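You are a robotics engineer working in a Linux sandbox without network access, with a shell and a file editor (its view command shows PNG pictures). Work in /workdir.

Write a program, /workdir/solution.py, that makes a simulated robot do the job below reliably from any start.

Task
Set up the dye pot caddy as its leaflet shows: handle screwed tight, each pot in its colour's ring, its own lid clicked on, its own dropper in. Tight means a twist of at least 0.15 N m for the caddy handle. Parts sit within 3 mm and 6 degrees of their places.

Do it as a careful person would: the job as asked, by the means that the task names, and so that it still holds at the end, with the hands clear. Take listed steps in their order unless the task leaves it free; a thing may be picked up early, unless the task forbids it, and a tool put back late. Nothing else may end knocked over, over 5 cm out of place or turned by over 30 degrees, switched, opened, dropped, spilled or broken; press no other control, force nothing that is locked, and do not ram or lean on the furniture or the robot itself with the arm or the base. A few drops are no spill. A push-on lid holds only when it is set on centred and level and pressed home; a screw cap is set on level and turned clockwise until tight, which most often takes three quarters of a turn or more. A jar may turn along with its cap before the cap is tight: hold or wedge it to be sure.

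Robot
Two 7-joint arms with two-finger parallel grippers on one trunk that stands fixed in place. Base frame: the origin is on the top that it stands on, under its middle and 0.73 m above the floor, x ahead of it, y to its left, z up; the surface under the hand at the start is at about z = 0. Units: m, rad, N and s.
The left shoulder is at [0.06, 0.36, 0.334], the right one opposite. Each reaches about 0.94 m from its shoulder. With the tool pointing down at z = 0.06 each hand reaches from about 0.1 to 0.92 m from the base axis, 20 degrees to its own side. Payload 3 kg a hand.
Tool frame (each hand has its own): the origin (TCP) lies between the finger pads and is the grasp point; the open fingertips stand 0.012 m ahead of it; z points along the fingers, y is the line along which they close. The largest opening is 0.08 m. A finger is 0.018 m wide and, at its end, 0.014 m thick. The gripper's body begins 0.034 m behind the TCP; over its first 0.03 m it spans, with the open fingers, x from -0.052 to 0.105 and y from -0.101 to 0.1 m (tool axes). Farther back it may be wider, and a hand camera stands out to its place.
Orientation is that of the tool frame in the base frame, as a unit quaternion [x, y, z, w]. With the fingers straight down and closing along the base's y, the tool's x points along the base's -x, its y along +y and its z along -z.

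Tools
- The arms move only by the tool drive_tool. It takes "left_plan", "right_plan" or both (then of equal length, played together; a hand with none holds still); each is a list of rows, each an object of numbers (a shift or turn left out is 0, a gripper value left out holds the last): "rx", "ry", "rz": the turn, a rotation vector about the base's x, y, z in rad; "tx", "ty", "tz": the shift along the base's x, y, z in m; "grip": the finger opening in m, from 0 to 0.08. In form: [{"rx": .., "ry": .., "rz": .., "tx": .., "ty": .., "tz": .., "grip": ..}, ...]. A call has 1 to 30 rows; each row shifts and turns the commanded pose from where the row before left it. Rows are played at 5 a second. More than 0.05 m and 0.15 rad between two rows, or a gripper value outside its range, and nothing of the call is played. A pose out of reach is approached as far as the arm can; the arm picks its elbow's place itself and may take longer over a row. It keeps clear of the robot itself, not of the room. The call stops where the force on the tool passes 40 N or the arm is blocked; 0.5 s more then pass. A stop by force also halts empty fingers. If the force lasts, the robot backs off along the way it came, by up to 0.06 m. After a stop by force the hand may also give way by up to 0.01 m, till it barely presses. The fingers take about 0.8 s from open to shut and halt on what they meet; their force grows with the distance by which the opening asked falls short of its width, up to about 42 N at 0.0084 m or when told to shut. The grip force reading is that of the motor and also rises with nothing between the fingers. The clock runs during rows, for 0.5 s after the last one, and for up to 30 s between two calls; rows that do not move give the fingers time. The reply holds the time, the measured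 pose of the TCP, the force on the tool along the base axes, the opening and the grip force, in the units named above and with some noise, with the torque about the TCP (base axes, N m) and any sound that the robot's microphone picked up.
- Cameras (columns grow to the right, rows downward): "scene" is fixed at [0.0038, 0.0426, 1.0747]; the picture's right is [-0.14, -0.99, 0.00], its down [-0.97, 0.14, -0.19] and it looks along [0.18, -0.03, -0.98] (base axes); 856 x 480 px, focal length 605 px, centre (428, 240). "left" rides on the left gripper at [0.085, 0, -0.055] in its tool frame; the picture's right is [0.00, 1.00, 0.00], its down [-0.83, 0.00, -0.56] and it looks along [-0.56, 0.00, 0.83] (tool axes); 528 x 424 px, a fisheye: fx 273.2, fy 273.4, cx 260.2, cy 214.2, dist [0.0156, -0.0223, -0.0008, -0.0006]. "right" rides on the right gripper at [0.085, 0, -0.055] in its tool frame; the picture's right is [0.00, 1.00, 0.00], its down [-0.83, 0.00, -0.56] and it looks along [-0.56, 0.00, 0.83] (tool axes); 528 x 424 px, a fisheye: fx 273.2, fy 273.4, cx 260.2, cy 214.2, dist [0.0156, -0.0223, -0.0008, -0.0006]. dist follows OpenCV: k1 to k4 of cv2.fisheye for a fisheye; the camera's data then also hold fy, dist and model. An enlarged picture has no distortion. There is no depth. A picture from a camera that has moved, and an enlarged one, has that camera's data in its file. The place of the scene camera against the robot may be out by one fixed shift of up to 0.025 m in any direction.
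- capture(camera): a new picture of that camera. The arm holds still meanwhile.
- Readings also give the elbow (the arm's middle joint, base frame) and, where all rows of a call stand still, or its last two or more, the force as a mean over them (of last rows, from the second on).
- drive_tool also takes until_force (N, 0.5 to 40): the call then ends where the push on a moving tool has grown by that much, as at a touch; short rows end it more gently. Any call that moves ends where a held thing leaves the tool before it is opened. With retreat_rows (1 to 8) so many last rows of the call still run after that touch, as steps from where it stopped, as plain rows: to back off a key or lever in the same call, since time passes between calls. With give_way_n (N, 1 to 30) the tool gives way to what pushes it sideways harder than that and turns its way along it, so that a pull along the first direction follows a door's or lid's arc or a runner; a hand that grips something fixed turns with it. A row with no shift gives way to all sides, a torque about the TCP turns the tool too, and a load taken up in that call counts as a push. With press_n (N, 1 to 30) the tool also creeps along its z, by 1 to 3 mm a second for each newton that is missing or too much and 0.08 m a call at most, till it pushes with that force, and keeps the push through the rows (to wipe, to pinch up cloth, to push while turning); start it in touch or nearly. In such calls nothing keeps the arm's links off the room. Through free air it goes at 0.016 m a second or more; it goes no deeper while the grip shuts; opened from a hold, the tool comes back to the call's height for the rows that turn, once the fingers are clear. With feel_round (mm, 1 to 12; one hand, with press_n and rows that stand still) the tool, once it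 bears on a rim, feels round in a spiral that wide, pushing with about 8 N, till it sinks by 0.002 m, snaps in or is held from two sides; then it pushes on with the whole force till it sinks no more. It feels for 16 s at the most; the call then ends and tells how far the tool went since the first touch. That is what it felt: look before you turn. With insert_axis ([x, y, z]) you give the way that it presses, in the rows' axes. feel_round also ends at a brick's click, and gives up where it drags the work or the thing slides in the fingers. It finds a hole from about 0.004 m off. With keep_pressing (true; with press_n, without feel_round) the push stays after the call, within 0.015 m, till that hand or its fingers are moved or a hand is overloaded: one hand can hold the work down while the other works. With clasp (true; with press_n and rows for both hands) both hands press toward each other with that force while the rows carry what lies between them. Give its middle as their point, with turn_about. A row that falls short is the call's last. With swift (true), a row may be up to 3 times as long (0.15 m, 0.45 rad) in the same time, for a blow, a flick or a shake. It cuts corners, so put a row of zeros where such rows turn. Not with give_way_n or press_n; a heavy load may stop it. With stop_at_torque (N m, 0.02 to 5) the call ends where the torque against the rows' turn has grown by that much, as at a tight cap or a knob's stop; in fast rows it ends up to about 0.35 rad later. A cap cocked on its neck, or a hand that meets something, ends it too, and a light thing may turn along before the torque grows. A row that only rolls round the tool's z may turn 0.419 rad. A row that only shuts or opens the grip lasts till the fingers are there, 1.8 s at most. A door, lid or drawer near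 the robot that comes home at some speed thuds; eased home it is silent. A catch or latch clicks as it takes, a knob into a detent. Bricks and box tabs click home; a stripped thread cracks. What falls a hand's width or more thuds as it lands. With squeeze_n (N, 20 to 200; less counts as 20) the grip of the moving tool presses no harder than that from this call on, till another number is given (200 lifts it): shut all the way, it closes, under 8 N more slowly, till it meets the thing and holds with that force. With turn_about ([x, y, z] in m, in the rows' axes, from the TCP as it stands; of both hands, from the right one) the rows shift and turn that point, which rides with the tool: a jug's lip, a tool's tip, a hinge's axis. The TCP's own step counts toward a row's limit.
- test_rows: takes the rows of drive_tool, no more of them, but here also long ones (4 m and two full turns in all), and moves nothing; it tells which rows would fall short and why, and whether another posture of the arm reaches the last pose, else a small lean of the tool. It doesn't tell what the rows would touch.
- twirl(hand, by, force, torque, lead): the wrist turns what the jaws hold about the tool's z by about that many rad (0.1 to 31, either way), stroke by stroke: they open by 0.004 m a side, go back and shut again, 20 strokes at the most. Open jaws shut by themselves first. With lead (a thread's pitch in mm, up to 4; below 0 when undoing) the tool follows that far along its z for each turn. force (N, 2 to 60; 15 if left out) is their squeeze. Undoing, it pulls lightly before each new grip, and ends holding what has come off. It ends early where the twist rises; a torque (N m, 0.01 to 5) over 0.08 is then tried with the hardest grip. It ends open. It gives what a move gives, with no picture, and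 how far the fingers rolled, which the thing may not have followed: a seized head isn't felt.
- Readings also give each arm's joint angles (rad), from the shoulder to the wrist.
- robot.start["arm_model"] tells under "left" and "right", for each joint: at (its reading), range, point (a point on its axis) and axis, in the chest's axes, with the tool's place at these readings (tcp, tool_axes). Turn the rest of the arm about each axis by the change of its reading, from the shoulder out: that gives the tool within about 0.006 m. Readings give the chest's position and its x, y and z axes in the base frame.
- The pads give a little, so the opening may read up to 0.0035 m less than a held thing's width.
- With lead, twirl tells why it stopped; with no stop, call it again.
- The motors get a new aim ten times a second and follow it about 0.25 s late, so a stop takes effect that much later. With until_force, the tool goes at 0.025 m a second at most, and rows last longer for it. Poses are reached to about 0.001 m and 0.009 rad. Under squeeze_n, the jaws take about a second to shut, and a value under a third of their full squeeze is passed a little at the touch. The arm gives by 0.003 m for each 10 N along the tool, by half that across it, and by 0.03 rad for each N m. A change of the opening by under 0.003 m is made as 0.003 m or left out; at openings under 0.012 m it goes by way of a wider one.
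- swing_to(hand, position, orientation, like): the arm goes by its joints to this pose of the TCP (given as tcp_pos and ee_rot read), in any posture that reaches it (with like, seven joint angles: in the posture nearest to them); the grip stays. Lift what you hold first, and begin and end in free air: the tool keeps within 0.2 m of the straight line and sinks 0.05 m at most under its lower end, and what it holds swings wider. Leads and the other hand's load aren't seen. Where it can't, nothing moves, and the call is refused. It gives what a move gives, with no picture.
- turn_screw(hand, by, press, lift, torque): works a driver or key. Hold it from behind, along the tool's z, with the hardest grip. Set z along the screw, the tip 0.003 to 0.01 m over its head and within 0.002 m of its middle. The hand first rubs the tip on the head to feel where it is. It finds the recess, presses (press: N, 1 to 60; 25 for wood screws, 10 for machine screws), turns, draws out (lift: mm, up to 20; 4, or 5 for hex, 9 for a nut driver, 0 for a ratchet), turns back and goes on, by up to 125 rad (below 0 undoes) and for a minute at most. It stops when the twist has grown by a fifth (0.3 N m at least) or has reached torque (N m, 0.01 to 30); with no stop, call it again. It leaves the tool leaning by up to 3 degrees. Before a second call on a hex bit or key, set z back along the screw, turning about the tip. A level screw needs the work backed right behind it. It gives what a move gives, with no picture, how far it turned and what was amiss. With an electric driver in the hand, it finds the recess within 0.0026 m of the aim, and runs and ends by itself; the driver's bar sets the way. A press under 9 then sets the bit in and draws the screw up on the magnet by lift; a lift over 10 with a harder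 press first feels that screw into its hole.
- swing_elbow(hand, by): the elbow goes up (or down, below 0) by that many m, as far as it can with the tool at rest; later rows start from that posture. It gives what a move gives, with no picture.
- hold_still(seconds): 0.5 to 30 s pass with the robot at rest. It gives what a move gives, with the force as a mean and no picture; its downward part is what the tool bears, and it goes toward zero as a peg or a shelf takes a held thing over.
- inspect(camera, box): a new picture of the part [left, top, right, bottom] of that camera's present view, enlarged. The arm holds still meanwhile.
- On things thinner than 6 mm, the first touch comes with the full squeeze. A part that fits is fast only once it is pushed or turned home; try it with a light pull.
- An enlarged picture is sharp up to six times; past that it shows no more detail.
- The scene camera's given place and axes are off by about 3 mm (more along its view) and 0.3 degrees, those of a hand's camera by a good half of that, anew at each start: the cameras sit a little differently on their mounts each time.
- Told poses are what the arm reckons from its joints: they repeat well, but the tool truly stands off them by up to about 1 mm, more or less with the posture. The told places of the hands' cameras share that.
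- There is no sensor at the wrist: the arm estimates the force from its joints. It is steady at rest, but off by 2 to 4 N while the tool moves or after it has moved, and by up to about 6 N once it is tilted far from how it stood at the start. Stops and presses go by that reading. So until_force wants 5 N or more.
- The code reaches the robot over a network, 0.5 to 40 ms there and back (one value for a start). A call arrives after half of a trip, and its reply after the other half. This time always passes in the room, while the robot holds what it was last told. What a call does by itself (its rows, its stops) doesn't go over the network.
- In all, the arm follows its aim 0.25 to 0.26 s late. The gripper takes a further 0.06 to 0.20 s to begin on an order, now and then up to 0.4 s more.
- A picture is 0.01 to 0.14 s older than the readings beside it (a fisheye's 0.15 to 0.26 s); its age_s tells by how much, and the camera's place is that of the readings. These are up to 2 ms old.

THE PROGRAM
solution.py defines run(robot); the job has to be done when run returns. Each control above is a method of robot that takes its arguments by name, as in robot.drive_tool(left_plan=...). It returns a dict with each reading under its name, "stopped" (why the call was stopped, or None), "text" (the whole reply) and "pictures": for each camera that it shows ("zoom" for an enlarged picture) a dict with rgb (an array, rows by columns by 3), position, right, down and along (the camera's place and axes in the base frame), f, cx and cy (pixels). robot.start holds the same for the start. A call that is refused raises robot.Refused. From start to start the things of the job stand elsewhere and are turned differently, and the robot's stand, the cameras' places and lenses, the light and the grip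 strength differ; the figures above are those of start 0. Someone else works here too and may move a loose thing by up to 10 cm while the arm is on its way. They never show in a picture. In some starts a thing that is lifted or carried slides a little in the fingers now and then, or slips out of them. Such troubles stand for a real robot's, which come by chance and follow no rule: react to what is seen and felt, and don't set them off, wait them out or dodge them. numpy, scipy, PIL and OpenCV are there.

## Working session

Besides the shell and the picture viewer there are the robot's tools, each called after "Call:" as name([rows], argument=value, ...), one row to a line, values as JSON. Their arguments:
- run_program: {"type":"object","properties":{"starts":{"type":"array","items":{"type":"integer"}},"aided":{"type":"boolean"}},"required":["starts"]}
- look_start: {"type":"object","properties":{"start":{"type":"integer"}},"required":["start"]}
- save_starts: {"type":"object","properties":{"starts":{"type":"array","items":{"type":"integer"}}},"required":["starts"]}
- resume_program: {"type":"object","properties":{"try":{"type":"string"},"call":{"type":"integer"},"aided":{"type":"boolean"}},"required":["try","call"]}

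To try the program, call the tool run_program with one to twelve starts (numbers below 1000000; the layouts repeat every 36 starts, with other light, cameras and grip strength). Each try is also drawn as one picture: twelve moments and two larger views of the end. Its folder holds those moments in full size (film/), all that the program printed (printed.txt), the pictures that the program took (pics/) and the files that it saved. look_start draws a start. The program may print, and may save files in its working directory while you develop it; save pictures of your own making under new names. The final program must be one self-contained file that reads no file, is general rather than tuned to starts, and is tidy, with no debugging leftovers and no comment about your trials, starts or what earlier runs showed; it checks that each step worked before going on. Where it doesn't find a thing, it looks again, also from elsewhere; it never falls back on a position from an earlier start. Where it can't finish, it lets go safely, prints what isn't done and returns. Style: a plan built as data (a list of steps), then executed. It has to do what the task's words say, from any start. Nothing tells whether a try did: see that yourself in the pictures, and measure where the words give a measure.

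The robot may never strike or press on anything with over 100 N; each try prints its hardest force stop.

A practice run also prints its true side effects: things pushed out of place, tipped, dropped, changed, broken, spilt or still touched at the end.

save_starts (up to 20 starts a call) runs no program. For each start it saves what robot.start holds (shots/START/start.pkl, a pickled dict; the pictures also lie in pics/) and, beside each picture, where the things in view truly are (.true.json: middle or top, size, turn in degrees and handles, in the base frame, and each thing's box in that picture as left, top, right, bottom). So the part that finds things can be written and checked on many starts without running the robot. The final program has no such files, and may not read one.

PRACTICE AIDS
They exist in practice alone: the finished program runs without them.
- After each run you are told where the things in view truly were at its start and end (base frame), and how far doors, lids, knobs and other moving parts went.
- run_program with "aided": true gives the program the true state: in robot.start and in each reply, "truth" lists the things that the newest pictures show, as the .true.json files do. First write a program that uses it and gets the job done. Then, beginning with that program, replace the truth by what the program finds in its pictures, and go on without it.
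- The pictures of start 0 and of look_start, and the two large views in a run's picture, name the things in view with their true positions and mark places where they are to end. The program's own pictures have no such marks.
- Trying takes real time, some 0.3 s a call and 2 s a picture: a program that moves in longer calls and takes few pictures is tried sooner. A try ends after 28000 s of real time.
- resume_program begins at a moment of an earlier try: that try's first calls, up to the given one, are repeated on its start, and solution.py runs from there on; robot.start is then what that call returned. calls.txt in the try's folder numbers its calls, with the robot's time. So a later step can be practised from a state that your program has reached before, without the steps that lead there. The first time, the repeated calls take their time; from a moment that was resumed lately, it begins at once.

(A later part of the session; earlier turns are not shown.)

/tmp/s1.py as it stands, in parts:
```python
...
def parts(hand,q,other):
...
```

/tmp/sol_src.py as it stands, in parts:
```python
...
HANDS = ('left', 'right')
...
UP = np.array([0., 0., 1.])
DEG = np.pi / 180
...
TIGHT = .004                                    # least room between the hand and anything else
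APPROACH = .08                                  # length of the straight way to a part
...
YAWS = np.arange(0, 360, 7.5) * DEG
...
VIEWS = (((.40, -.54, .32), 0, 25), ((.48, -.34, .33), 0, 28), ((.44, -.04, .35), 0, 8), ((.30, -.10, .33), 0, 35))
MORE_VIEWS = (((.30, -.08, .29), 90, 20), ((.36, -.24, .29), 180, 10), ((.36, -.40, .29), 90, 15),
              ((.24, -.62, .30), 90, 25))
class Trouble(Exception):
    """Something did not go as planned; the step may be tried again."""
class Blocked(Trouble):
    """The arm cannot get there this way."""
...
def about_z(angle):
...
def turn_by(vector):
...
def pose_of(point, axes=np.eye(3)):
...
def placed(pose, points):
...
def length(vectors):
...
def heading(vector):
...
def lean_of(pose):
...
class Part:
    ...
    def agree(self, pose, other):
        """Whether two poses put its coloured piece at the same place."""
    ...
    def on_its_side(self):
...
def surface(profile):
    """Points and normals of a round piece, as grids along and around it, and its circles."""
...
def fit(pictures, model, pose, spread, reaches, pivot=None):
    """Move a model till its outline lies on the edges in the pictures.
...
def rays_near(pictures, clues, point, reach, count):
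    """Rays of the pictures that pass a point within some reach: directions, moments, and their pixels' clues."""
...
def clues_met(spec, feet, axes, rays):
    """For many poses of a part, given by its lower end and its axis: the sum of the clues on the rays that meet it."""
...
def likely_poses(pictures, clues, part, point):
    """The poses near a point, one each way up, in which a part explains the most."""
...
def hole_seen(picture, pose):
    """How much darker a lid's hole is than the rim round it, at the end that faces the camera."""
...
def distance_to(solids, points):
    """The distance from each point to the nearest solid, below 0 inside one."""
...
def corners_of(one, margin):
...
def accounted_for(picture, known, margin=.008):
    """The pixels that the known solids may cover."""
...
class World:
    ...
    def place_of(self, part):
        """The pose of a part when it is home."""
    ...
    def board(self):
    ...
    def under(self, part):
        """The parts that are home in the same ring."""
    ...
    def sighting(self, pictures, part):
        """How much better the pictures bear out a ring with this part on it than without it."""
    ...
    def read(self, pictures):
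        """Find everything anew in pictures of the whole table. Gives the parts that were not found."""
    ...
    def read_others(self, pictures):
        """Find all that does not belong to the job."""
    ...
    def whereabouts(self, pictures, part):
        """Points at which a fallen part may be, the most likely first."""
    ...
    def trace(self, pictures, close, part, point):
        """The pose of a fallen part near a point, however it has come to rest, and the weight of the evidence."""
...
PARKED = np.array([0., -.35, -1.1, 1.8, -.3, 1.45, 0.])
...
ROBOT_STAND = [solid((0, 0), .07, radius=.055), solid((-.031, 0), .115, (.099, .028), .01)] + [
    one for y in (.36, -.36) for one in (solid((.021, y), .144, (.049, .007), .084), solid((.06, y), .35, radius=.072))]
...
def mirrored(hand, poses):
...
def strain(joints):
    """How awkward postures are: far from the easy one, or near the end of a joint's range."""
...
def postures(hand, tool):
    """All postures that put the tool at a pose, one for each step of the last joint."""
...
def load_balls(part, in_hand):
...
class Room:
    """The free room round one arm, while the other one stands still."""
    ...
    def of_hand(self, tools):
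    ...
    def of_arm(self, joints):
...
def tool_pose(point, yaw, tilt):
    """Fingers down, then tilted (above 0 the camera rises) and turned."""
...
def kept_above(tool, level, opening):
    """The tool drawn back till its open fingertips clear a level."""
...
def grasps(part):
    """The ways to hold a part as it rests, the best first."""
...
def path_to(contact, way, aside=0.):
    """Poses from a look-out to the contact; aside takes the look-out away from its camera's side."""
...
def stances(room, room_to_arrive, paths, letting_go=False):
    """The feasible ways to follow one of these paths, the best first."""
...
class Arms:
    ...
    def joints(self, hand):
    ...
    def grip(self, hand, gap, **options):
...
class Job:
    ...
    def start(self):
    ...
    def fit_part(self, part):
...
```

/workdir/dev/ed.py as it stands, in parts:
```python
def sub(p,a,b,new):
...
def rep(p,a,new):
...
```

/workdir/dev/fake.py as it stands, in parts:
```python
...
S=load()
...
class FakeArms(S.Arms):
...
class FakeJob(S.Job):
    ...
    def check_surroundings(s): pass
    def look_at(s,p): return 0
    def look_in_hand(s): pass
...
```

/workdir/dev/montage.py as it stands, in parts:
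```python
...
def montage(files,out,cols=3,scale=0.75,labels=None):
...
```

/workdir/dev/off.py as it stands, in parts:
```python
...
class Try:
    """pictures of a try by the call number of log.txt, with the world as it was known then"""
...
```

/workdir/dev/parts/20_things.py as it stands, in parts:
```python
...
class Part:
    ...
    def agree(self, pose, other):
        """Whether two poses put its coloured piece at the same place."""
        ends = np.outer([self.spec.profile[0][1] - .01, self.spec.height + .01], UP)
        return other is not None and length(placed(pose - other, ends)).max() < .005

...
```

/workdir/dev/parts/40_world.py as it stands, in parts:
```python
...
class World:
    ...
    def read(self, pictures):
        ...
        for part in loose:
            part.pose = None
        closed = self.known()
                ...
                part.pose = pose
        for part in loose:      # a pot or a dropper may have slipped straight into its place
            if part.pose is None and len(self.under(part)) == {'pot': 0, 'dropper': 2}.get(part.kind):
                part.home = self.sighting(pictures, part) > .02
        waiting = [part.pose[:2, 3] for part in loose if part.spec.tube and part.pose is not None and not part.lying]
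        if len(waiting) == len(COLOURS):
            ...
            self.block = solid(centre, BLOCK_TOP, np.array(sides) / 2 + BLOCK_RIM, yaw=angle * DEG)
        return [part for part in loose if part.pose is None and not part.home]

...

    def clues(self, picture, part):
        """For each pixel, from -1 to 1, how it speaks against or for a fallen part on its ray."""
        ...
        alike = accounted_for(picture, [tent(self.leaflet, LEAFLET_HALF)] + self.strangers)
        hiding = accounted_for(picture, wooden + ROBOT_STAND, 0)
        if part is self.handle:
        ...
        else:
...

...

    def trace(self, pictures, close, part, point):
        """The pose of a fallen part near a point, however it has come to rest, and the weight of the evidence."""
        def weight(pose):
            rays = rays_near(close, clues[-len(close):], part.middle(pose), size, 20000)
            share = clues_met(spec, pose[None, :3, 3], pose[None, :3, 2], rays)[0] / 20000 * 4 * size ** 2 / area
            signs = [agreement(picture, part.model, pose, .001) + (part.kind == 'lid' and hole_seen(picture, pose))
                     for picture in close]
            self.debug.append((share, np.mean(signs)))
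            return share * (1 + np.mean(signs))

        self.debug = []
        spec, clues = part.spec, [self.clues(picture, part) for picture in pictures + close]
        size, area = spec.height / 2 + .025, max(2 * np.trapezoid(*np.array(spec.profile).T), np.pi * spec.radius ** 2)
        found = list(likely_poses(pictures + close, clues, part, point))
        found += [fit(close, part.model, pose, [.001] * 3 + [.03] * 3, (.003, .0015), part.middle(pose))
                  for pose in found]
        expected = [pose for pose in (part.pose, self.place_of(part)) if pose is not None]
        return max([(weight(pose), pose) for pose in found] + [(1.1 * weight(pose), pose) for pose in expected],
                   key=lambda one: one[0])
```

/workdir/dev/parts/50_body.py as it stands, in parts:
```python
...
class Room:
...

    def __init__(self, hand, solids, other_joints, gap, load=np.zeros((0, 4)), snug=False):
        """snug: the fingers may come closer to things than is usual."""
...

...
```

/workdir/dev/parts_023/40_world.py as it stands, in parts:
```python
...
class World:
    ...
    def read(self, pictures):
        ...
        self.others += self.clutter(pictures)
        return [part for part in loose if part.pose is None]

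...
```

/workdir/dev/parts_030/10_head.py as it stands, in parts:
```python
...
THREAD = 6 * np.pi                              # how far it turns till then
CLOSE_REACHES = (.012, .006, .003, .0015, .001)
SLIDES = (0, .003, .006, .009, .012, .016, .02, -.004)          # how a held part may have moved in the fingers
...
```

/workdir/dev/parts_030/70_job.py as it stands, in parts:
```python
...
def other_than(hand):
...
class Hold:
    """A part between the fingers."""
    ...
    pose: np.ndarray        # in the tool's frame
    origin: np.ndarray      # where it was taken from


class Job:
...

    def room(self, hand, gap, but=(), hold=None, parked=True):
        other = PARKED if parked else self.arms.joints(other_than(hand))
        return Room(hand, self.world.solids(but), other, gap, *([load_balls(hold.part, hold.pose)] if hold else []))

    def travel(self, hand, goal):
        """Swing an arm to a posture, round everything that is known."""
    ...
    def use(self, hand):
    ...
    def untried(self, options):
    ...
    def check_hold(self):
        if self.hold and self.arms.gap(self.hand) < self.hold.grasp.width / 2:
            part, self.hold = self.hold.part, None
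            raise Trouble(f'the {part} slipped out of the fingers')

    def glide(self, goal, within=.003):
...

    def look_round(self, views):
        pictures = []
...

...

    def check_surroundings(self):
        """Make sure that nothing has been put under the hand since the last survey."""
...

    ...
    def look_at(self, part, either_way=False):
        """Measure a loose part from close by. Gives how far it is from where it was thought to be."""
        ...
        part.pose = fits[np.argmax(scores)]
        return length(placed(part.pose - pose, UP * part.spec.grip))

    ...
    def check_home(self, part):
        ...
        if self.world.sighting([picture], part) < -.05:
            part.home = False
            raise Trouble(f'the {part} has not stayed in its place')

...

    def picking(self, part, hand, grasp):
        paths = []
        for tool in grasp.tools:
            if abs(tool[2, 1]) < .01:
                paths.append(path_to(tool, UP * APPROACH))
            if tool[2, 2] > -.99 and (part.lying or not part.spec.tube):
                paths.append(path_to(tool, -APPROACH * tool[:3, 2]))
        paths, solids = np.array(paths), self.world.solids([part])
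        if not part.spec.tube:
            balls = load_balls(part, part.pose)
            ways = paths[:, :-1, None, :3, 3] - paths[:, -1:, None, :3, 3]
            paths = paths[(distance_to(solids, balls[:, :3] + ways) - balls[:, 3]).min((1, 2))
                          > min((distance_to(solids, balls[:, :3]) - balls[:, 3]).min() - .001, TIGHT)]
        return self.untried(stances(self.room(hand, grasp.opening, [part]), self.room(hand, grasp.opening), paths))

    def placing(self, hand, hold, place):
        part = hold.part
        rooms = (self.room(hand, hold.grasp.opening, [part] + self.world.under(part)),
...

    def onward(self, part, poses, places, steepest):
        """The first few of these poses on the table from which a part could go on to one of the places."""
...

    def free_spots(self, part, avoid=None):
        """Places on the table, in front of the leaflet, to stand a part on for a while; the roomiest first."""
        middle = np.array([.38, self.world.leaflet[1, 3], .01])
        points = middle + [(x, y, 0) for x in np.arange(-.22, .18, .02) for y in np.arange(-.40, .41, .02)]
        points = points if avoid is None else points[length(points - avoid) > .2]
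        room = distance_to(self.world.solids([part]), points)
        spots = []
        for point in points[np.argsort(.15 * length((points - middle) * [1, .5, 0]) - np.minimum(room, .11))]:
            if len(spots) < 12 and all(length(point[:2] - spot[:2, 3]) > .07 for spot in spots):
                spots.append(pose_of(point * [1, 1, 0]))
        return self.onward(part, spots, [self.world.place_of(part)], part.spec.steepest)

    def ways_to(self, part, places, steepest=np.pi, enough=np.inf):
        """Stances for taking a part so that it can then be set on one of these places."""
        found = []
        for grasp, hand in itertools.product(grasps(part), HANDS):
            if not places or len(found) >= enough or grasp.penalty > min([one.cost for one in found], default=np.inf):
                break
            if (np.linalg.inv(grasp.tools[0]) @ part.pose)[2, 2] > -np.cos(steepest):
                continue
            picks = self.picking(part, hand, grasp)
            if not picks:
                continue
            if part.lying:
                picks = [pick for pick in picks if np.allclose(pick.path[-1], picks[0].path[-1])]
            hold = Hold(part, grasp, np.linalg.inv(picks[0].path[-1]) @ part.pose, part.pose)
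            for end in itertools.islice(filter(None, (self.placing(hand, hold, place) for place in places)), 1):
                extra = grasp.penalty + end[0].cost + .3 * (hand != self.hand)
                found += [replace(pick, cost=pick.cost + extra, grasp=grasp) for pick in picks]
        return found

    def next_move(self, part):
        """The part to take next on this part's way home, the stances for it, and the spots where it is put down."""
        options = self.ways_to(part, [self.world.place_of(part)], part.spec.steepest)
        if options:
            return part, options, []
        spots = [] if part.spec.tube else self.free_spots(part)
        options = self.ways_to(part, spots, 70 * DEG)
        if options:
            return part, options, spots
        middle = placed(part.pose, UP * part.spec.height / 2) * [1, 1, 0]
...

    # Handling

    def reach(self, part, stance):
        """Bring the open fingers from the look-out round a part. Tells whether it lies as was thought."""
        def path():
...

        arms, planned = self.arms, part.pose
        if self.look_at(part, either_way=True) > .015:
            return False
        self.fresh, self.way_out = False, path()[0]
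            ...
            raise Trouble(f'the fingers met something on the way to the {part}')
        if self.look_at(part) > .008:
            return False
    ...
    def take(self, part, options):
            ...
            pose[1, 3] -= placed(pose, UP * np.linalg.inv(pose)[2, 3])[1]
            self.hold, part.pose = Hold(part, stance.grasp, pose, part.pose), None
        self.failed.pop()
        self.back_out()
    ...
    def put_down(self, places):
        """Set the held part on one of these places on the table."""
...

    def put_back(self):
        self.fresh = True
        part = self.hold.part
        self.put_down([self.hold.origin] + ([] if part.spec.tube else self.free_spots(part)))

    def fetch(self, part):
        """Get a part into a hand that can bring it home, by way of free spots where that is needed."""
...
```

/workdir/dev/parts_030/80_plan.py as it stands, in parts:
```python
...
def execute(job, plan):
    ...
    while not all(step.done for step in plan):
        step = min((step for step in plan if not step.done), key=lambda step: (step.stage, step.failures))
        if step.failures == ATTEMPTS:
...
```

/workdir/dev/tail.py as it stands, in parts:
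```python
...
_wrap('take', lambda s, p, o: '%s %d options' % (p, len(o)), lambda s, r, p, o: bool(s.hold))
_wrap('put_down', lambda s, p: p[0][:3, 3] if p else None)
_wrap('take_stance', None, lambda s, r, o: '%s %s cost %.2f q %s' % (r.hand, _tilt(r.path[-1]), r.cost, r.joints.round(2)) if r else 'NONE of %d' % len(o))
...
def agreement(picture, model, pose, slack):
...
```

View /tmp/m.png

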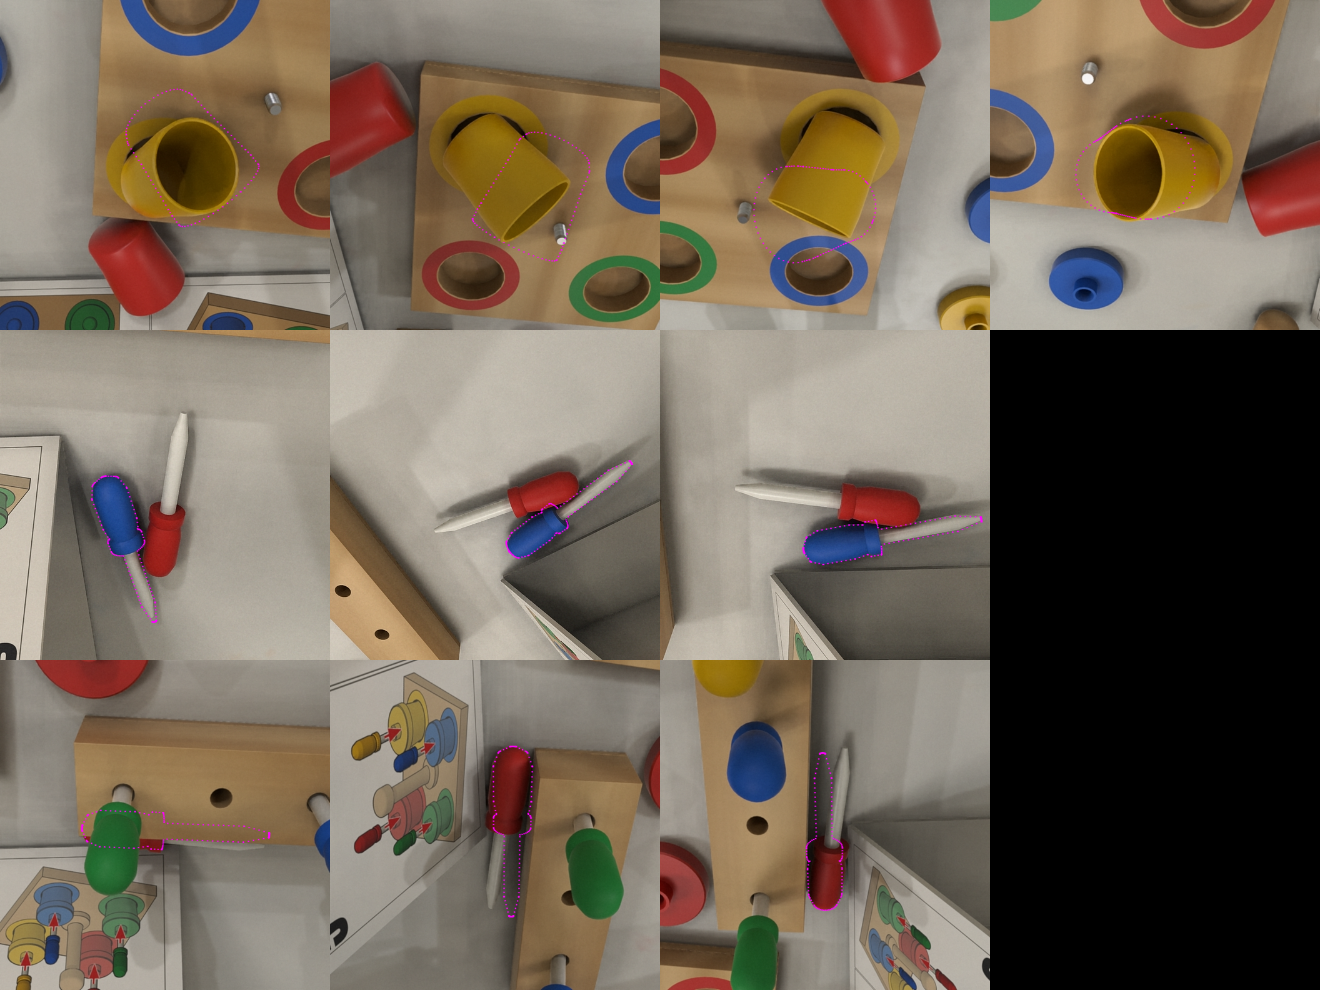

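```bash
cd /workdir; python - <<'E'
import sys; sys.path.insert(0,'dev')
from ed import *
rep(W,"    def clues(self, picture, part):","    def clues(self, picture, part, on_board=False):")
rep(W,"hiding = accounted_for(picture, wooden + ROBOT_STAND, 0)","hiding = accounted_for(picture, wooden[on_board:] + ROBOT_STAND, 0)")
sub(W,"    def trace(self",None,'''    def trace(self, pictures, close, part, point):
        """The pose of a fallen part near a point, however it has come to rest, and the weight of the evidence."""
        def weight(pose):
            rays = rays_near(close, clues[-len(close):], part.middle(pose), size, 20000)
            share = clues_met(spec, pose[None, :3, 3], pose[None, :3, 2], rays)[0] / 20000 * 4 * size ** 2 / area
            signs = [agreement(picture, part.model, pose, .001) + (part.kind == 'lid' and hole_seen(picture, pose))
                     for picture in close]
            self.debug.append((share, np.mean(signs)))
            return (share + np.mean(signs)) * (.7 if spec.tube and lean_of(pose) > 135 * DEG else 1)

        self.debug = []
        spec, on_board = part.spec, bool(distance_to([self.board()], point * [1, 1, 0]) < -.005)
        size, area = spec.height / 2 + .025, max(2 * np.trapezoid(*np.array(spec.profile).T), np.pi * spec.radius ** 2)
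        clues = [self.clues(picture, part, on_board) for picture in pictures + close]
        found = list(likely_poses(pictures + close, clues, part, point))
        found += [fit(close, part.model, pose, [.001] * 3 + [.03] * 3, (.003, .0015), part.middle(pose))
                  for pose in found]
        expected = [pose for pose in (part.pose, self.place_of(part)) if pose is not None]
        return max([(weight(pose), pose) for pose in found] + [(1.1 * weight(pose), pose) for pose in expected],
                   key=lambda one: one[0])

    def settle(self, part, pose):
        """Take note of where a fallen part is; it may have fallen straight into its place, but a lid needs its click."""
        part.home = part.kind in ('pot', 'dropper') and part.agree(pose, self.place_of(part))
        part.pose, part.astray = (None, False) if part.home else (pose, True)
''')
rep(W,'''        for part in loose:      # a pot or a dropper may have slipped straight into its place
            if part.pose is None and len(self.under(part)) == {'pot': 0, 'dropper': 2}.get(part.kind):
                part.home = self.sighting(pictures, part) > .02
''','')
rep(W,"        return [part for part in loose if part.pose is None and not part.home]","        return [part for part in loose if part.pose is None]")
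rep(T,"return other is not None and length(","return length(")
# job
rep(J,"    origin: np.ndarray      # where it was taken from","    origin: list            # where it may be put back")
rep(J,'''    def room(self, hand, gap, but=(), hold=None, parked=True):
        other = PARKED if parked else self.arms.joints(other_than(hand))
        return Room(hand, self.world.solids(but), other, gap, *([load_balls(hold.part, hold.pose)] if hold else []))
''','''    def room(self, hand, gap, but=(), hold=None, parked=True, snug=False):
        other = PARKED if parked else self.arms.joints(other_than(hand))
        load = load_balls(hold.part, hold.pose) if hold else np.zeros((0, 4))
        return Room(hand, self.world.solids(but), other, gap, load, snug)
''')
rep(B,"gap, load=np.zeros((0, 4)), snug=False):","gap, load, snug):")
rep(J,'''            part, self.hold = self.hold.part, None
''','''            part, self.hold = self.hold.part, None
            part.astray = True
''')
sub(J,"    def look_round","    def check_surroundings",'''    def look_from(self, hand, tool, of=None):
        """A picture from this pose of a tool, if the arm can get there."""
        found = postures(hand, tool)
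        found = found[self.room(hand, .08).of_arm(found) > .02] if len(found) else found
        if len(found):
            with suppress(Blocked):
                self.use(hand)
                self.arms.grip(hand, .08)
                self.travel(hand, found[np.argmin(strain(found))])
                return self.arms.picture(hand, of)
        return None

    def look_round(self, views):
        hands = self.hand, other_than(self.hand)
        return list(filter(None, (self.look_from(hand, mirrored(hand, tool_pose(point, yaw * DEG, tilt * DEG)))
                                  for hand in hands for point, yaw, tilt in views)))

    def look_closely(self, point):
        """Enlarged pictures of a point from four sides, as far as the arms reach."""
        box, pictures = point + list(itertools.product((-.06, .06), (-.06, .06), (-.03, .03))), []
        for yaws in YAWS[::4].reshape(4, 3):
            tools = [tool_pose([*point[:2] - .07 * about_z(yaw)[:2, 0], .22], yaw, 0) for yaw in yaws]
            tries = (self.look_from(hand, tool, box) for hand in (self.hand, other_than(self.hand)) for tool in tools)
            pictures += itertools.islice(filter(None, tries), 1)
        return pictures

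    def hunt(self, part, pictures):
        """Find a part that does not rest in one of the usual ways."""
        found = [(FAINT, None)]
        for point in self.world.whereabouts(pictures, part):
            close = self.look_closely(point)
            if len(close) > 1:
                found.append(self.world.trace(pictures, close, part, point))
            if found[-1][0] > SURE:
                break
        _, pose = max(found, key=lambda one: one[0])
        if pose is None:
            part.astray = part.pose is None
        else:
            self.world.settle(part, pose)

    def survey(self, thorough=False):
        """Look over the whole table with both hands and find everything, from more places where that is needed."""
        world, pictures = self.world, self.look_round(VIEWS)
        if thorough or world.read(pictures):
            pictures += self.look_round(MORE_VIEWS)
            world.read(pictures)
        if world.caddy is None or world.leaflet is None:
            raise Trouble('the caddy or its leaflet is not in sight')
        world.read_others(pictures)
        for part in world.parts:
            if not part.home and (part.astray or part.pose is None):
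                self.hunt(part, pictures)
                world.read_others(pictures)
        self.fresh = True

''')
rep(H,"CLOSE_REACHES =","FAINT, SURE = .65, 1.15                         # weights of the evidence for a fallen part\nCLOSE_REACHES =")
rep(J,'''            part.home = False
            raise Trouble(f'the {part} has not stayed in its place')''','''            part.home, part.astray = False, True
            raise Trouble(f'the {part} has not stayed in its place')''')
sub(J,"    def picking","    def placing",'''    def picking(self, part, hand, grasp):
        paths, up = [], UP if part.lying else part.pose[:3, 2]
        for tool in grasp.tools:
            if abs(tool[:3, 1] @ up) < .01:
                paths.append(path_to(tool, APPROACH * up))
            if tool[:3, 2] @ up > -.99 and (part.lying or not part.spec.tube):
                paths.append(path_to(tool, -APPROACH * tool[:3, 2]))
        paths, solids = np.reshape(paths, (-1, 5, 4, 4)), self.world.solids([part])
        if not part.spec.tube:
            balls = load_balls(part, part.pose)
            ways = paths[:, :-1, None, :3, 3] - paths[:, -1:, None, :3, 3]
            paths = paths[(distance_to(solids, balls[:, :3] + ways) - balls[:, 3]).min((1, 2))
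                          > min((distance_to(solids, balls[:, :3]) - balls[:, 3]).min() - .001, TIGHT)]
        rooms = self.room(hand, grasp.opening, [part], snug=part.astray), self.room(hand, grasp.opening)
        return self.untried(stances(*rooms, paths))

''')
sub(J,"    def onward","    # Handling",'''    def free_spots(self, part, avoid=None):
        """Places on the table, in front of the leaflet, to stand a part on for a while; the roomiest first."""
        middle = np.array([.38, self.world.leaflet[1, 3], .01])
        points = middle + [(x, y, 0) for x in np.arange(-.22, .18, .02) for y in np.arange(-.40, .41, .02)]
        points = points if avoid is None else points[length(points - avoid) > .2]
        room = distance_to(self.world.solids([part]), points)
        spots = []
        for point in points[np.argsort(.15 * length((points - middle) * [1, .5, 0]) - np.minimum(room, .11))]:
            if len(spots) < 12 and all(length(point[:2] - spot[:2, 3]) > .07 for spot in spots):
                spots.append(pose_of(point * [1, 1, 0]))
        return spots

    def onward(self, part, poses, places, steepest):
        """The first few of these poses on the table from which a part could go on to one of the places."""
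        before, found, solids = (part.pose, part.astray), [], self.world.solids([part])
        for part.pose, part.astray in zip(poses, itertools.repeat(False)):
            balls = load_balls(part, part.pose)
            if ((distance_to(solids, balls[:, :3]) - balls[:, 3]).min() > .02
                    and self.ways_to(part, places, steepest, enough=1)):
                found.append(part.pose)
                if len(found) == 4:
                    break
        part.pose, part.astray = before
        return found

    def stations(self, part, avoid=None):
        """Where a part can be put next, with the steepest grasp for that: home, stood on a free spot, laid on one."""
        places, steepest, spots = [self.world.place_of(part)], part.spec.steepest, self.free_spots(part, avoid)
        yield places, steepest
        if not part.spec.tube:
            spots = places = self.onward(part, spots, places, steepest)
            steepest = 70 * DEG
            yield places, steepest
        laid = [spot @ pose_of(0, about_z(yaw)) @ part.on_its_side() for spot in spots for yaw in YAWS[::6]]
        yield self.onward(part, laid, places, steepest), np.pi

    def ways_to(self, part, places, steepest, enough=np.inf):
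        """Stances for taking a part so that it can then be set on one of these places."""
        found = []
        for grasp, hand in itertools.product(grasps(part), HANDS):
            if not places or len(found) >= enough or grasp.penalty > min([one.cost for one in found], default=np.inf):
                break
            if (np.linalg.inv(grasp.tools[0]) @ part.pose)[2, 2] > -np.cos(steepest):
                continue
            picks = self.picking(part, hand, grasp)
            if not picks:
                continue
            hold = Hold(part, grasp, np.linalg.inv(picks[0].path[-1]) @ part.pose, [])
            for end in itertools.islice(filter(None, (self.placing(hand, hold, place) for place in places)), 1):
                extra = grasp.penalty + end[0].cost + .3 * (hand != self.hand)
                found += [replace(pick, cost=pick.cost + extra, grasp=grasp) for pick in picks]
        return found

    def next_move(self, part):
        """The part to take next on this part's way home, the stances for it, and the spots where it is put down."""
        for number, (places, steepest) in enumerate(itertools.islice(self.stations(part), 3 if part.lying else 2)):
            options = self.ways_to(part, places, steepest)
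            if options:
                return part, options, places if number else []
        middle = part.middle(part.pose) * [1, 1, 0]
        others = [one for one in self.world.parts if one.kind in ('pot', 'lid') and one is not part and not one.home
                  and one.pose is not None and length(one.pose[:3, 3] - middle) < .18]
        for other in sorted(others, key=lambda one: length(one.pose[:3, 3] - middle) - one.spec.height):
            places, steepest = next(itertools.islice(self.stations(other, middle), 1, None))
            options = self.ways_to(other, places, steepest)
            if options:
                return other, options, places
        self.failed.clear()
        raise Blocked(f'the {part} cannot be taken so that it fits its place')

''')
rep(J,'''        if self.look_at(part, either_way=True) > .015:
''','''        if not part.astray and self.look_at(part, either_way=True) > .015:
''')
rep(J,"        if self.look_at(part) > .008:","        if not part.astray and self.look_at(part) > .008:")
rep(J,'''            self.hold, part.pose = Hold(part, stance.grasp, pose, part.pose), None
''','''            self.hold = Hold(part, stance.grasp, pose, [] if part.astray else [part.pose])
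            part.pose, part.astray = None, False
''')
sub(J,"    def put_back","    def fetch",'''    def put_back(self):
        self.fresh = True
        further = (place for places, _ in itertools.islice(self.stations(self.hold.part), 1, None) for place in places)
        self.put_down(itertools.chain(self.hold.origin, further))

''')
rep(P,"(step.stage, step.failures))","(step.stage, step.failures // 2))")
E
grep -n "def reach" -A42 dev/parts/70_job.py | head -5; sed -i "s/_wrap('put_down', lambda s, p: p\[0\]\[:3, 3\] if p else None)/_wrap('put_down', lambda s, p: '%s lean %.0f' % (p[0][:3, 3], lean_of(p[0]) \/ DEG) if isinstance(p, list) and p else 'back')/" dev/tail.py; grep -n "put_down" dev/tail.py
export OMP_NUM_THREADS=1; (python dev/strays.py runs/029_start{0,1,4,9} > /tmp/s1.txt 2>&1 &  python dev/strays.py runs/029_start{11,13,15,18} > /tmp/s2.txt 2>&1; wait); cat /tmp/s1.txt /tmp/s2.txt | sed 's/  */ /g' | sort -k3,3 -s | grep -E 'H$|z[2-9][0-9]|Err|File' | grep -v 'handle z20'
```

```text
354:    def reach(self, part, stance):
355-        """Bring the open fingers from the look-out round a part. Tells whether it lies as was thought."""
356-        def path():
357-            moved, point = part.pose @ np.linalg.inv(planned), stance.path[-1, :3, 3]
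358-            return pose_of(placed(moved, point), about_z(heading(moved[:, 0]))) @ pose_of(-point) @ stance.path
65:_wrap('put_down', lambda s, p: '%s lean %.0f' % (p[0][:3, 3], lean_of(p[0]) / DEG) if isinstance(p, list) and p else 'back')
t0 r dropper z58 0 20 4 [0 0 1] 9/ 9 1.79 84/92 86/78 85/93 87/85 0/0 
t1 r dropper z51 0 21 4 [-0 0 -0] 87/ 90 1.59 77/68 78/44 79/79 78/49 0/0 
t4 y dropper z72 0 26 4 [ 0 -0 0] 0/ 0 0.95 46/42 44/44 45/45 45/45 43/43 H
t4 g dropper z72 0 26 4 [-0 -0 1] 2/ 0 0.90 44/44 45/45 44/45 46/47 41/39 H
11 y dropper z38 0 30 4 [-1 -0 1] 131/130 1.38 59/71 39/17 61/76 44/24 0/0 
13 r dropper z66 0 28 4 [-0 2 2] 46/ 42 1.17 60/56 56/37 60/56 56/39 -30/3 
15 b dropper z58 0 22 4 [-0 0 -0] 6/ 7 1.69 81/84 84/66 82/86 87/80 0/0 
18 g dropper z58 0 20 4 [ 0 -1 1] 2/ 2 1.69 77/89 81/82 78/91 83/85 0/0 
18 b dropper z65 0 29 4 [-0 0 1] 41/ 41 1.15 62/52 59/32 62/52 59/34 -5/3 
t4 w handle z67 0 25 4 [-0 -0 1] 0/ 0 1.66 82/74 65/26 85/81 69/29 0/0 
t9 w handle z31 0 45 4 [-0 -0 -1] 103/103 1.27 63/56 49/23 64/62 52/26 0/0 
t0 g lid z69 1 1 4 [ 1 -0 -1] 0/ 0 1.38 8/58 8/67 9/59 9/80 8/116 H
t0 b lid z69 1 0 4 [-0 0 -0] 0/ 0 1.41 4/21 5/35 5/25 5/35 8/119 H
t9 r lid z69 0 23 4 [-1 -0 -1] 0/ 0 1.34 7/84 7/60 8/98 8/59 7/114 H
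t9 y lid z69 0 28 4 [ 1 0 -1] 0/ 0 1.27 10/104 11/50 11/113 12/53 9/106 H
t9 g lid z35 1 33 4 [ 3 -4 -6] 66/ 0 0.21 0/3 0/19 0/11 0/20 -32/4 H
t9 b lid * z35 1 33 4 [-1 -1 -6] 12/ 0 0.55 0/23 0/52 0/31 0/54 -40/2 H
13 y lid z69 0 27 4 [ 0 0 -1] 0/ 0 1.32 4/34 3/29 5/38 4/29 8/111 H
13 g lid z26 0 6 4 [ 1 -0 1] 35/ 36 2.19 83/73 78/129 83/84 79/140 -1/11 
18 g lid z38 0 8 4 [-0 1 -1] 157/157 1.50 60/66 55/45 62/87 57/65 -7/14 
18 b lid z33 0 5 4 [-0 0 0] 4/ 0 2.30 88/122 94/62 90/139 96/69 -2/8 
15 r pot z53 0 15 4 [-0 1 -1] 1/ 0 1.68 100/57 87/29 103/64 87/30 -2/4 
15 y pot z43 1 11 4 [-1 1 -1] 48/ 50 0.90 34/51 28/30 34/55 28/32 1/3 H
15 g pot z24 0 3 3 [-1 -0 1] 89/ 87 1.78 100/67 87/33 101/76 87/35 -13/2 
15 b pot z24 0 5 2 [-2 -0 1] 78/ 87 1.66 99/57 93/39 101/64 94/43 0/0 
```

```bash
cd /workdir; sed -i 's/def look_at(s,p): return 0/def look_at(s,p,either_way=False): return 0/' dev/fake.py; cat > dev/strayplan.py <<'E'
import sys; sys.path.insert(0,'/workdir/dev')
from fake import *
import copy
def plan(R,W,part,pose,label,quiet=False):
    s=int(R.split('start')[1]); start=pickle.load(open(f'/workdir/shots/{s%36}/start.pkl','rb'))
    class Rb: pass
    Rb.start=start; job=FakeJob(Rb); job.arms=FakeArms(start); job.arms.job=job; job.notes=[]; job.worst=0; job.last=None
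    job.world=W; job.arms.q={h:S.PARKED.copy() for h in S.HANDS}; job.cur=part; job.fresh=True
    part.pose,part.astray,part.home=pose,True,False
    t0=time.time()
    try: job.fit_part(part); res='ok'
    except S.Trouble as e: res='FAIL %s'%str(e)[-40:]
    if not quiet or res!='ok': print(label,part.colour[0],part.kind,part.middle(pose).round(3),'lean %.0f'%(S.lean_of(pose)/S.DEG),','.join(job.notes),res,'%.0fs'%(time.time()-t0),flush=True)
    return job
def stray_cases(runs):
    for R in runs:
        t=Try(S,R.split('/')[-1]); ns=sorted(t.meta); poses=pickle.load(open(t.R+'/traced.pkl','rb'))
        first=pickle.load(open(sorted(glob.glob(t.R+'/world*.pkl'))[0],'rb'))['others']
        for d in pickle.load(open(t.R+'/drops.pkl','rb')):
            if d['part'] in poses:
                W=t.world(ns[d['pics'][0]]); W.others=list(first); part=W.parts[d['part']]
                for p in W.parts:
                    if p.kind==part.kind: break
                    p.home,p.pose=True,None
                yield R,W,part,poses[d['part']]
if __name__=='__main__':
    for R,W,part,pose in stray_cases(sys.argv[1:]):
        if part.kind in('pot','dropper') and part.agree(pose,W.place_of(part)): continue
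        plan(R,W,part,pose,R[-2:])
E
export OMP_NUM_THREADS=1; (timeout 570 python dev/strayplan.py runs/029_start{0,1,4,9} > /tmp/s1.txt 2>&1 &  timeout 570 python dev/strayplan.py runs/029_start{11,13,15,18} > /tmp/s2.txt 2>&1; wait); cat /tmp/s1.txt /tmp/s2.txt | sed 's/  */ /g' | sort -k3,3 -s
```

```text
t0 r dropper [0.361 0.227 0.088] lean 9 l+7R-8 ok 3s
t0 y dropper [0.507 0.329 0.01 ] lean 90 l-25 ok 2s
t1 r dropper [0.481 0.165 0.052] lean 87 FAIL annot be taken so that it fits its place 1s
t1 y dropper [0.383 0.211 0.013] lean 88 l+12,l+25 ok 2s
t4 r dropper [0.577 0.122 0.012] lean 89 FAIL annot be taken so that it fits its place 1s
t4 b dropper [0.559 0.105 0.012] lean 93 FAIL annot be taken so that it fits its place 1s
t9 g dropper [0.505 0.138 0.01 ] lean 92 FAIL annot be taken so that it fits its place 1s
t9 b dropper [0.538 0.439 0.012] lean 103 l+45 ok 1s
11 r dropper [0.206 0.019 0.01 ] lean 91 l-0,r+35 ok 3s
11 y dropper [0.331 0.199 0.019] lean 131 r+35,NONE,NONE,r+25 ok 3s
11 g dropper [0.468 0.076 0.011] lean 92 FAIL annot be taken so that it fits its place 1s
13 r dropper [0.454 0.074 0.089] lean 46 l+45 ok 1s
13 g dropper [0.431 0.269 0.012] lean 89 FAIL annot be taken so that it fits its place 1s
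13 b dropper [0.435 0.166 0.011] lean 89 FAIL annot be taken so that it fits its place 1s
15 r dropper [0.427 0.254 0.01 ] lean 91 FAIL annot be taken so that it fits its place 0s
15 y dropper [ 0.388 -0.107 0.01 ] lean 92 l+12,l+25 ok 3s
15 b dropper [0.392 0.356 0.088] lean 6 l+14 ok 5s
18 r dropper [0.447 0.169 0.014] lean 102 FAIL annot be taken so that it fits its place 1s
18 y dropper [0.387 0.483 0.012] lean 88 l+45 ok 1s
18 g dropper [0.411 0.169 0.089] lean 2 l+9 ok 3s
18 b dropper [ 0.39 -0.098 0.089] lean 41 l+0R-41 ok 5s
t0 w handle [ 0.387 -0.41 0.02 ] lean 92 l+35,NONE,l-0 ok 8s
t1 w handle [ 0.472 -0.339 0.021] lean 92 r+35,r-0 ok 8s
t4 w handle [ 0.303 -0.255 0.068] lean 0 l+0 ok 1s
t9 w handle [0.439 0.246 0.03 ] lean 103 r+45,r+0 ok 5s
11 w handle [ 0.498 -0.473 0.019] lean 92 r-25,NONE,NONE,r-0 ok 6s
13 w handle [ 0.582 -0.238 0.021] lean 92 l+45,l+0 ok 8s
15 w handle [ 0.391 -0.144 0.021] lean 92 l+12,r-25R-15,r+0 ok 18s
18 w handle [ 0.449 -0.188 0.019] lean 92 l-25,NONE,NONE,NONE,l-10 ok 8s
t0 r lid [0.173 0.241 0.012] lean 1 r-10 ok 2s
t0 y lid [0.218 0.009 0.01 ] lean 2 l-8 ok 7s
t0 g lid [ 0.404 -0.112 0.068] lean 0 l-10 ok 3s
t0 b lid [ 0.295 -0.097 0.069] lean 0 l-10 ok 3s
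t1 r lid [0.287 0.197 0.013] lean 177 r-30,r+60R15,r-10 ok 16s
t1 y lid [ 0.267 -0.143 0.012] lean 1 l+11 ok 7s
t1 g lid [0.439 0.375 0.011] lean 2 l-12 ok 2s
t1 b lid [ 0.573 -0.311 0.013] lean 2 r-8 ok 2s
t9 r lid [0.442 0.079 0.068] lean 0 l-10 ok 3s
t9 y lid [0.333 0.076 0.068] lean 0 l+20 ok 3s
t9 g lid [0.441 0.185 0.029] lean 66 FAIL annot be taken so that it fits its place 6s
t9 b lid [0.327 0.184 0.029] lean 12 FAIL annot be taken so that it fits its place 4s
13 r lid [0.313 0.215 0.013] lean 179 lid:r+0 FAIL annot be taken so that it fits its place 13s
13 y lid [ 0.431 -0.002 0.068] lean 0 l-10 ok 3s
13 g lid [0.308 0.19 0.027] lean 35 r-15 ok 1s
13 b lid [0.239 0.031 0.012] lean 2 l+12 ok 4s
15 r lid [0.322 0.239 0.012] lean 1 r+1 ok 1s
15 b lid [ 0.262 -0.089 0.011] lean 2 l+9 ok 7s
15 g lid [0.417 0.468 0.01 ] lean 1 l+0,r+10 ok 17s
18 r lid [0.548 0.299 0.012] lean 1 l-11 ok 4s
18 y lid [ 0.354 -0.151 0.012] lean 176 r-33,NONE,r+55R15,r-10 ok 14s
18 g lid [ 0.257 -0.032 0.037] lean 157 lid:l-0 FAIL annot be taken so that it fits its place 12s
18 b lid [ 0.348 -0.153 0.033] lean 4 l-10R-4 ok 4s
15 r pot [0.362 0.004 0.052] lean 1 l-9 ok 5s
15 y pot [0.321 0.039 0.042] lean 48 l-16R-22,r+45 ok 5s
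15 g pot [0.147 0.102 0.025] lean 89 r+12,r+45 ok 8s
15 b pot [0.241 0.297 0.025] lean 78 r-0,r+45 ok 5s
```

```bash
cd /workdir; cat dev/plotw.py | head -30; cat > dev/strayplot.py <<'E'
import sys; sys.path.insert(0,'/workdir/dev')
from strayplan import *
def plot(W,part,c,half=.2,N=400):
    im=np.full((N,N,3),255,np.uint8); k=N/2/half
    px=lambda p:np.int32(np.c_[N/2-(p[:,1]-c[1])*k,N/2-(p[:,0]-c[0])*k])
    for one in sorted(W.solids([part]),key=lambda o:o[7]):
        C=S.corners_of(one,0); g=int(max(0,220-one[7]*700))
        cv2.fillConvexPoly(im,cv2.convexHull(px(C[:16])),(g,g,g)); cv2.polylines(im,[cv2.convexHull(px(C[:16]))],True,(255,0,0))
    for _,prof,off in part.whole_model:
        C=S.placed(part.pose,S.surface(prof)[2])
        for a,b in zip(C,C[1:]): cv2.fillConvexPoly(im,cv2.convexHull(px(np.r_[a,b])),(0,0,255))
    return im
if __name__=='__main__':
    ims=[];lab=[]
    for spec in sys.argv[1:]:
        r,col,kind=spec.split(':')
        for R,W,part,pose in stray_cases(['runs/029_start'+r]):
            if part.colour[0]==col and part.kind==kind:
                part.pose=pose; ims.append(plot(W,part,part.middle(pose))); lab.append(spec)
    montage(ims,'/tmp/m.png',cols=4,scale=.8,labels=lab)
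E
python dev/strayplot.py 1:r:dropper 4:r:dropper 4:b:dropper 9:g:dropper 11:g:dropper 13:g:dropper 13:b:dropper 15:r:dropper 18:r:dropper 13:r:lid 18:g:lid 15:w:handle
```

```text
# top view of saved worlds
import sys; sys.path.insert(0,'/workdir/dev')
from fake import *
COL={'red':(0,0,220),'yellow':(0,200,230),'green':(0,170,0),'blue':(220,60,0),'wood':(40,110,170)}
def top(W,title,k=380):
    im=np.full((int(1.0*k),int(1.6*k),3),255,np.uint8)
    px=lambda p:(int((.8-p[1])*k),int((.8-p[0])*k))
    for one in W.others+S.ROBOT_STAND+([W.block] if W.block else [])+W.known(W.parts):
        c=S.corners_of(one,0)[:16]; g=(160,160,160) if one[7]<.03 else (0,160,0) if one[7]<.06 else (200,100,0) if one[7]<.1 else (0,0,200)
        cv2.polylines(im,[np.int32([px(p) for p in c])],True,g,1)
    for p in W.parts:
        if p.pose is not None:
            c=S.corners_of(S.solid_of(p,p.pose),0)[:16]
            (cv2.fillPoly(im,[np.int32([px(q) for q in c])],COL[p.colour]) if p.kind!='lid' else cv2.polylines(im,[np.int32([px(q) for q in c])],True,COL[p.colour],2))
            if p.kind=='handle': cv2.circle(im,px(S.placed(p.pose,S.UP*.119)),3,(0,0,0),-1)
    cv2.putText(im,title,(5,15),0,.5,(0,0,0)); return im
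if __name__=='__main__':
    ims=[top(saved_world(sorted(glob.glob(r+'/world*.pkl'))[0]),r) for r in sys.argv[1:]]
    while len(ims)%2: ims.append(ims[0]*0)
    cv2.imwrite('/workdir/view/w.png',np.vstack([np.hstack(ims[i:i+2]) for i in range(0,len(ims),2)]))
```

View /tmp/m.png

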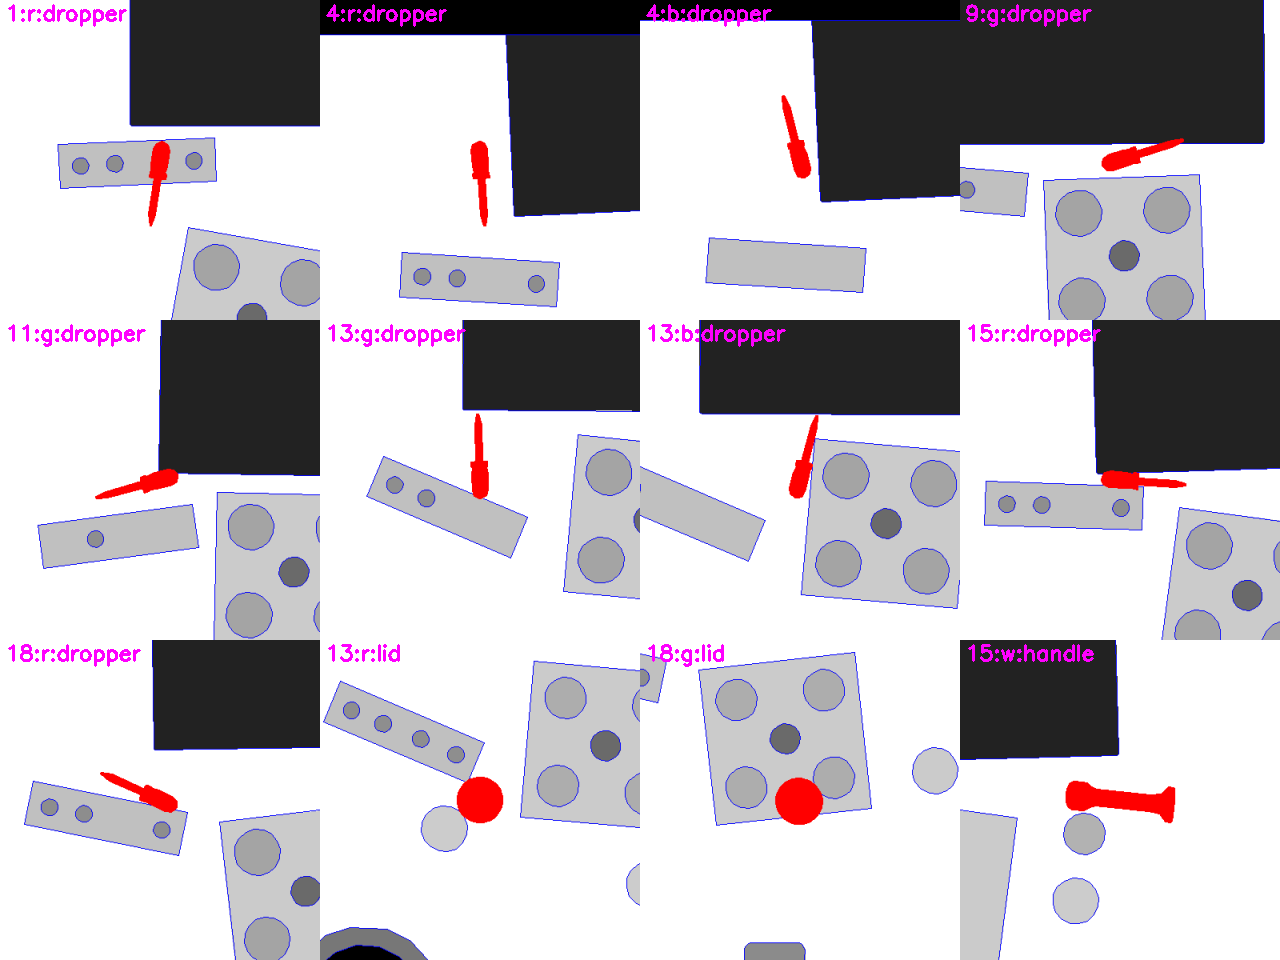

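```bash
cd /workdir; cat > /tmp/x.py <<'E'
import sys; sys.path.insert(0,'/workdir/dev')
from strayplan import *
import itertools
DEG=S.DEG
for spec in '1:r 4:r 4:b 9:g 11:g 13:g 13:b 15:r 18:r'.split():
    r,col=spec.split(':')
    for R,W,part,pose in stray_cases(['runs/029_start'+r]):
        if part.colour[0]==col and part.kind=='dropper':
            out=[]
            for h,side,tilt,roll,skew in itertools.product((.097,.085,.068,.05,.035,.02),(1,-1),(70,60,45,35,25,12,0,-12,-25,-35),(0,15,-15,30,-30,45,-45),(0,20,-20,35,-35)):
                w=.0205 if h>.06 else .009; pt=S.placed(pose,S.UP*h); ax=pose[:3,2]
                lev=S.tool_pose(pt,S.heading(side*ax)+skew*DEG,tilt*DEG); op=w+.014+abs(np.sin(skew*DEG))*.018
                T=S.kept_above(S.pose_of(pt,S.turn_by(ax*roll*DEG)@lev[:3,:3]),max(pt[2]-max(w/2,.008),0),op)
                if S.length(T[:3,3]-pt)<.008: out.append((h,side,tilt,roll,skew,op,T))
            best={}
            for op in set(o[5] for o in out):
                oo=[o for o in out if o[5]==op]; room=S.Room('left',W.solids([part]),S.PARKED,op,np.zeros((0,4)),True)
                c=room.of_hand(np.array([o[6] for o in oo]))
                for o,x in zip(oo,c):
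                    key=('tube' if o[0]<.06 else 'bulb')+('+tilt' if o[2] in(70,60,-35) else '')+('+roll' if abs(o[3])==45 else '')+('+skew' if o[4] else '')
                    if x>best.get(key,(-1,))[0]: best[key]=(x,o[:5])
            print(spec,'; '.join('%s %.0f %s'%(k,v[0]*1e3,v[1]) for k,v in sorted(best.items(),key=lambda kv:len(kv[0])) if v[0]>.002 or k=='bulb')[:330])
E
python /tmp/x.py
```

```text
1:r bulb -2 (0.097, 1, 25, 0, 0); tube 10 (0.02, 1, 0, 0, 0); tube+skew 23 (0.02, 1, -12, 0, 20); bulb+tilt+skew 2 (0.068, -1, 60, 0, 20)
4:r bulb -18 (0.068, -1, 45, 0, 0); tube 5 (0.02, 1, -12, 0, 0); bulb+skew 4 (0.068, -1, 45, 0, -35)
4:b bulb -20 (0.097, 1, 45, 0, 0)
9:g bulb -40 (0.097, 1, 35, 0, 0)
11:g bulb -8 (0.068, 1, -12, 0, 0)
13:g bulb 8 (0.068, -1, 25, 0, 0); tube 15 (0.05, -1, 12, 0, 0); tube+skew 13 (0.05, -1, 0, 0, -20); bulb+skew 19 (0.068, -1, 12, 0, -20)
13:b bulb -14 (0.097, 1, 12, 0, 0)
15:r bulb -23 (0.097, 1, 35, 0, 0)
18:r bulb -18 (0.068, 1, 0, 0, 0)
```

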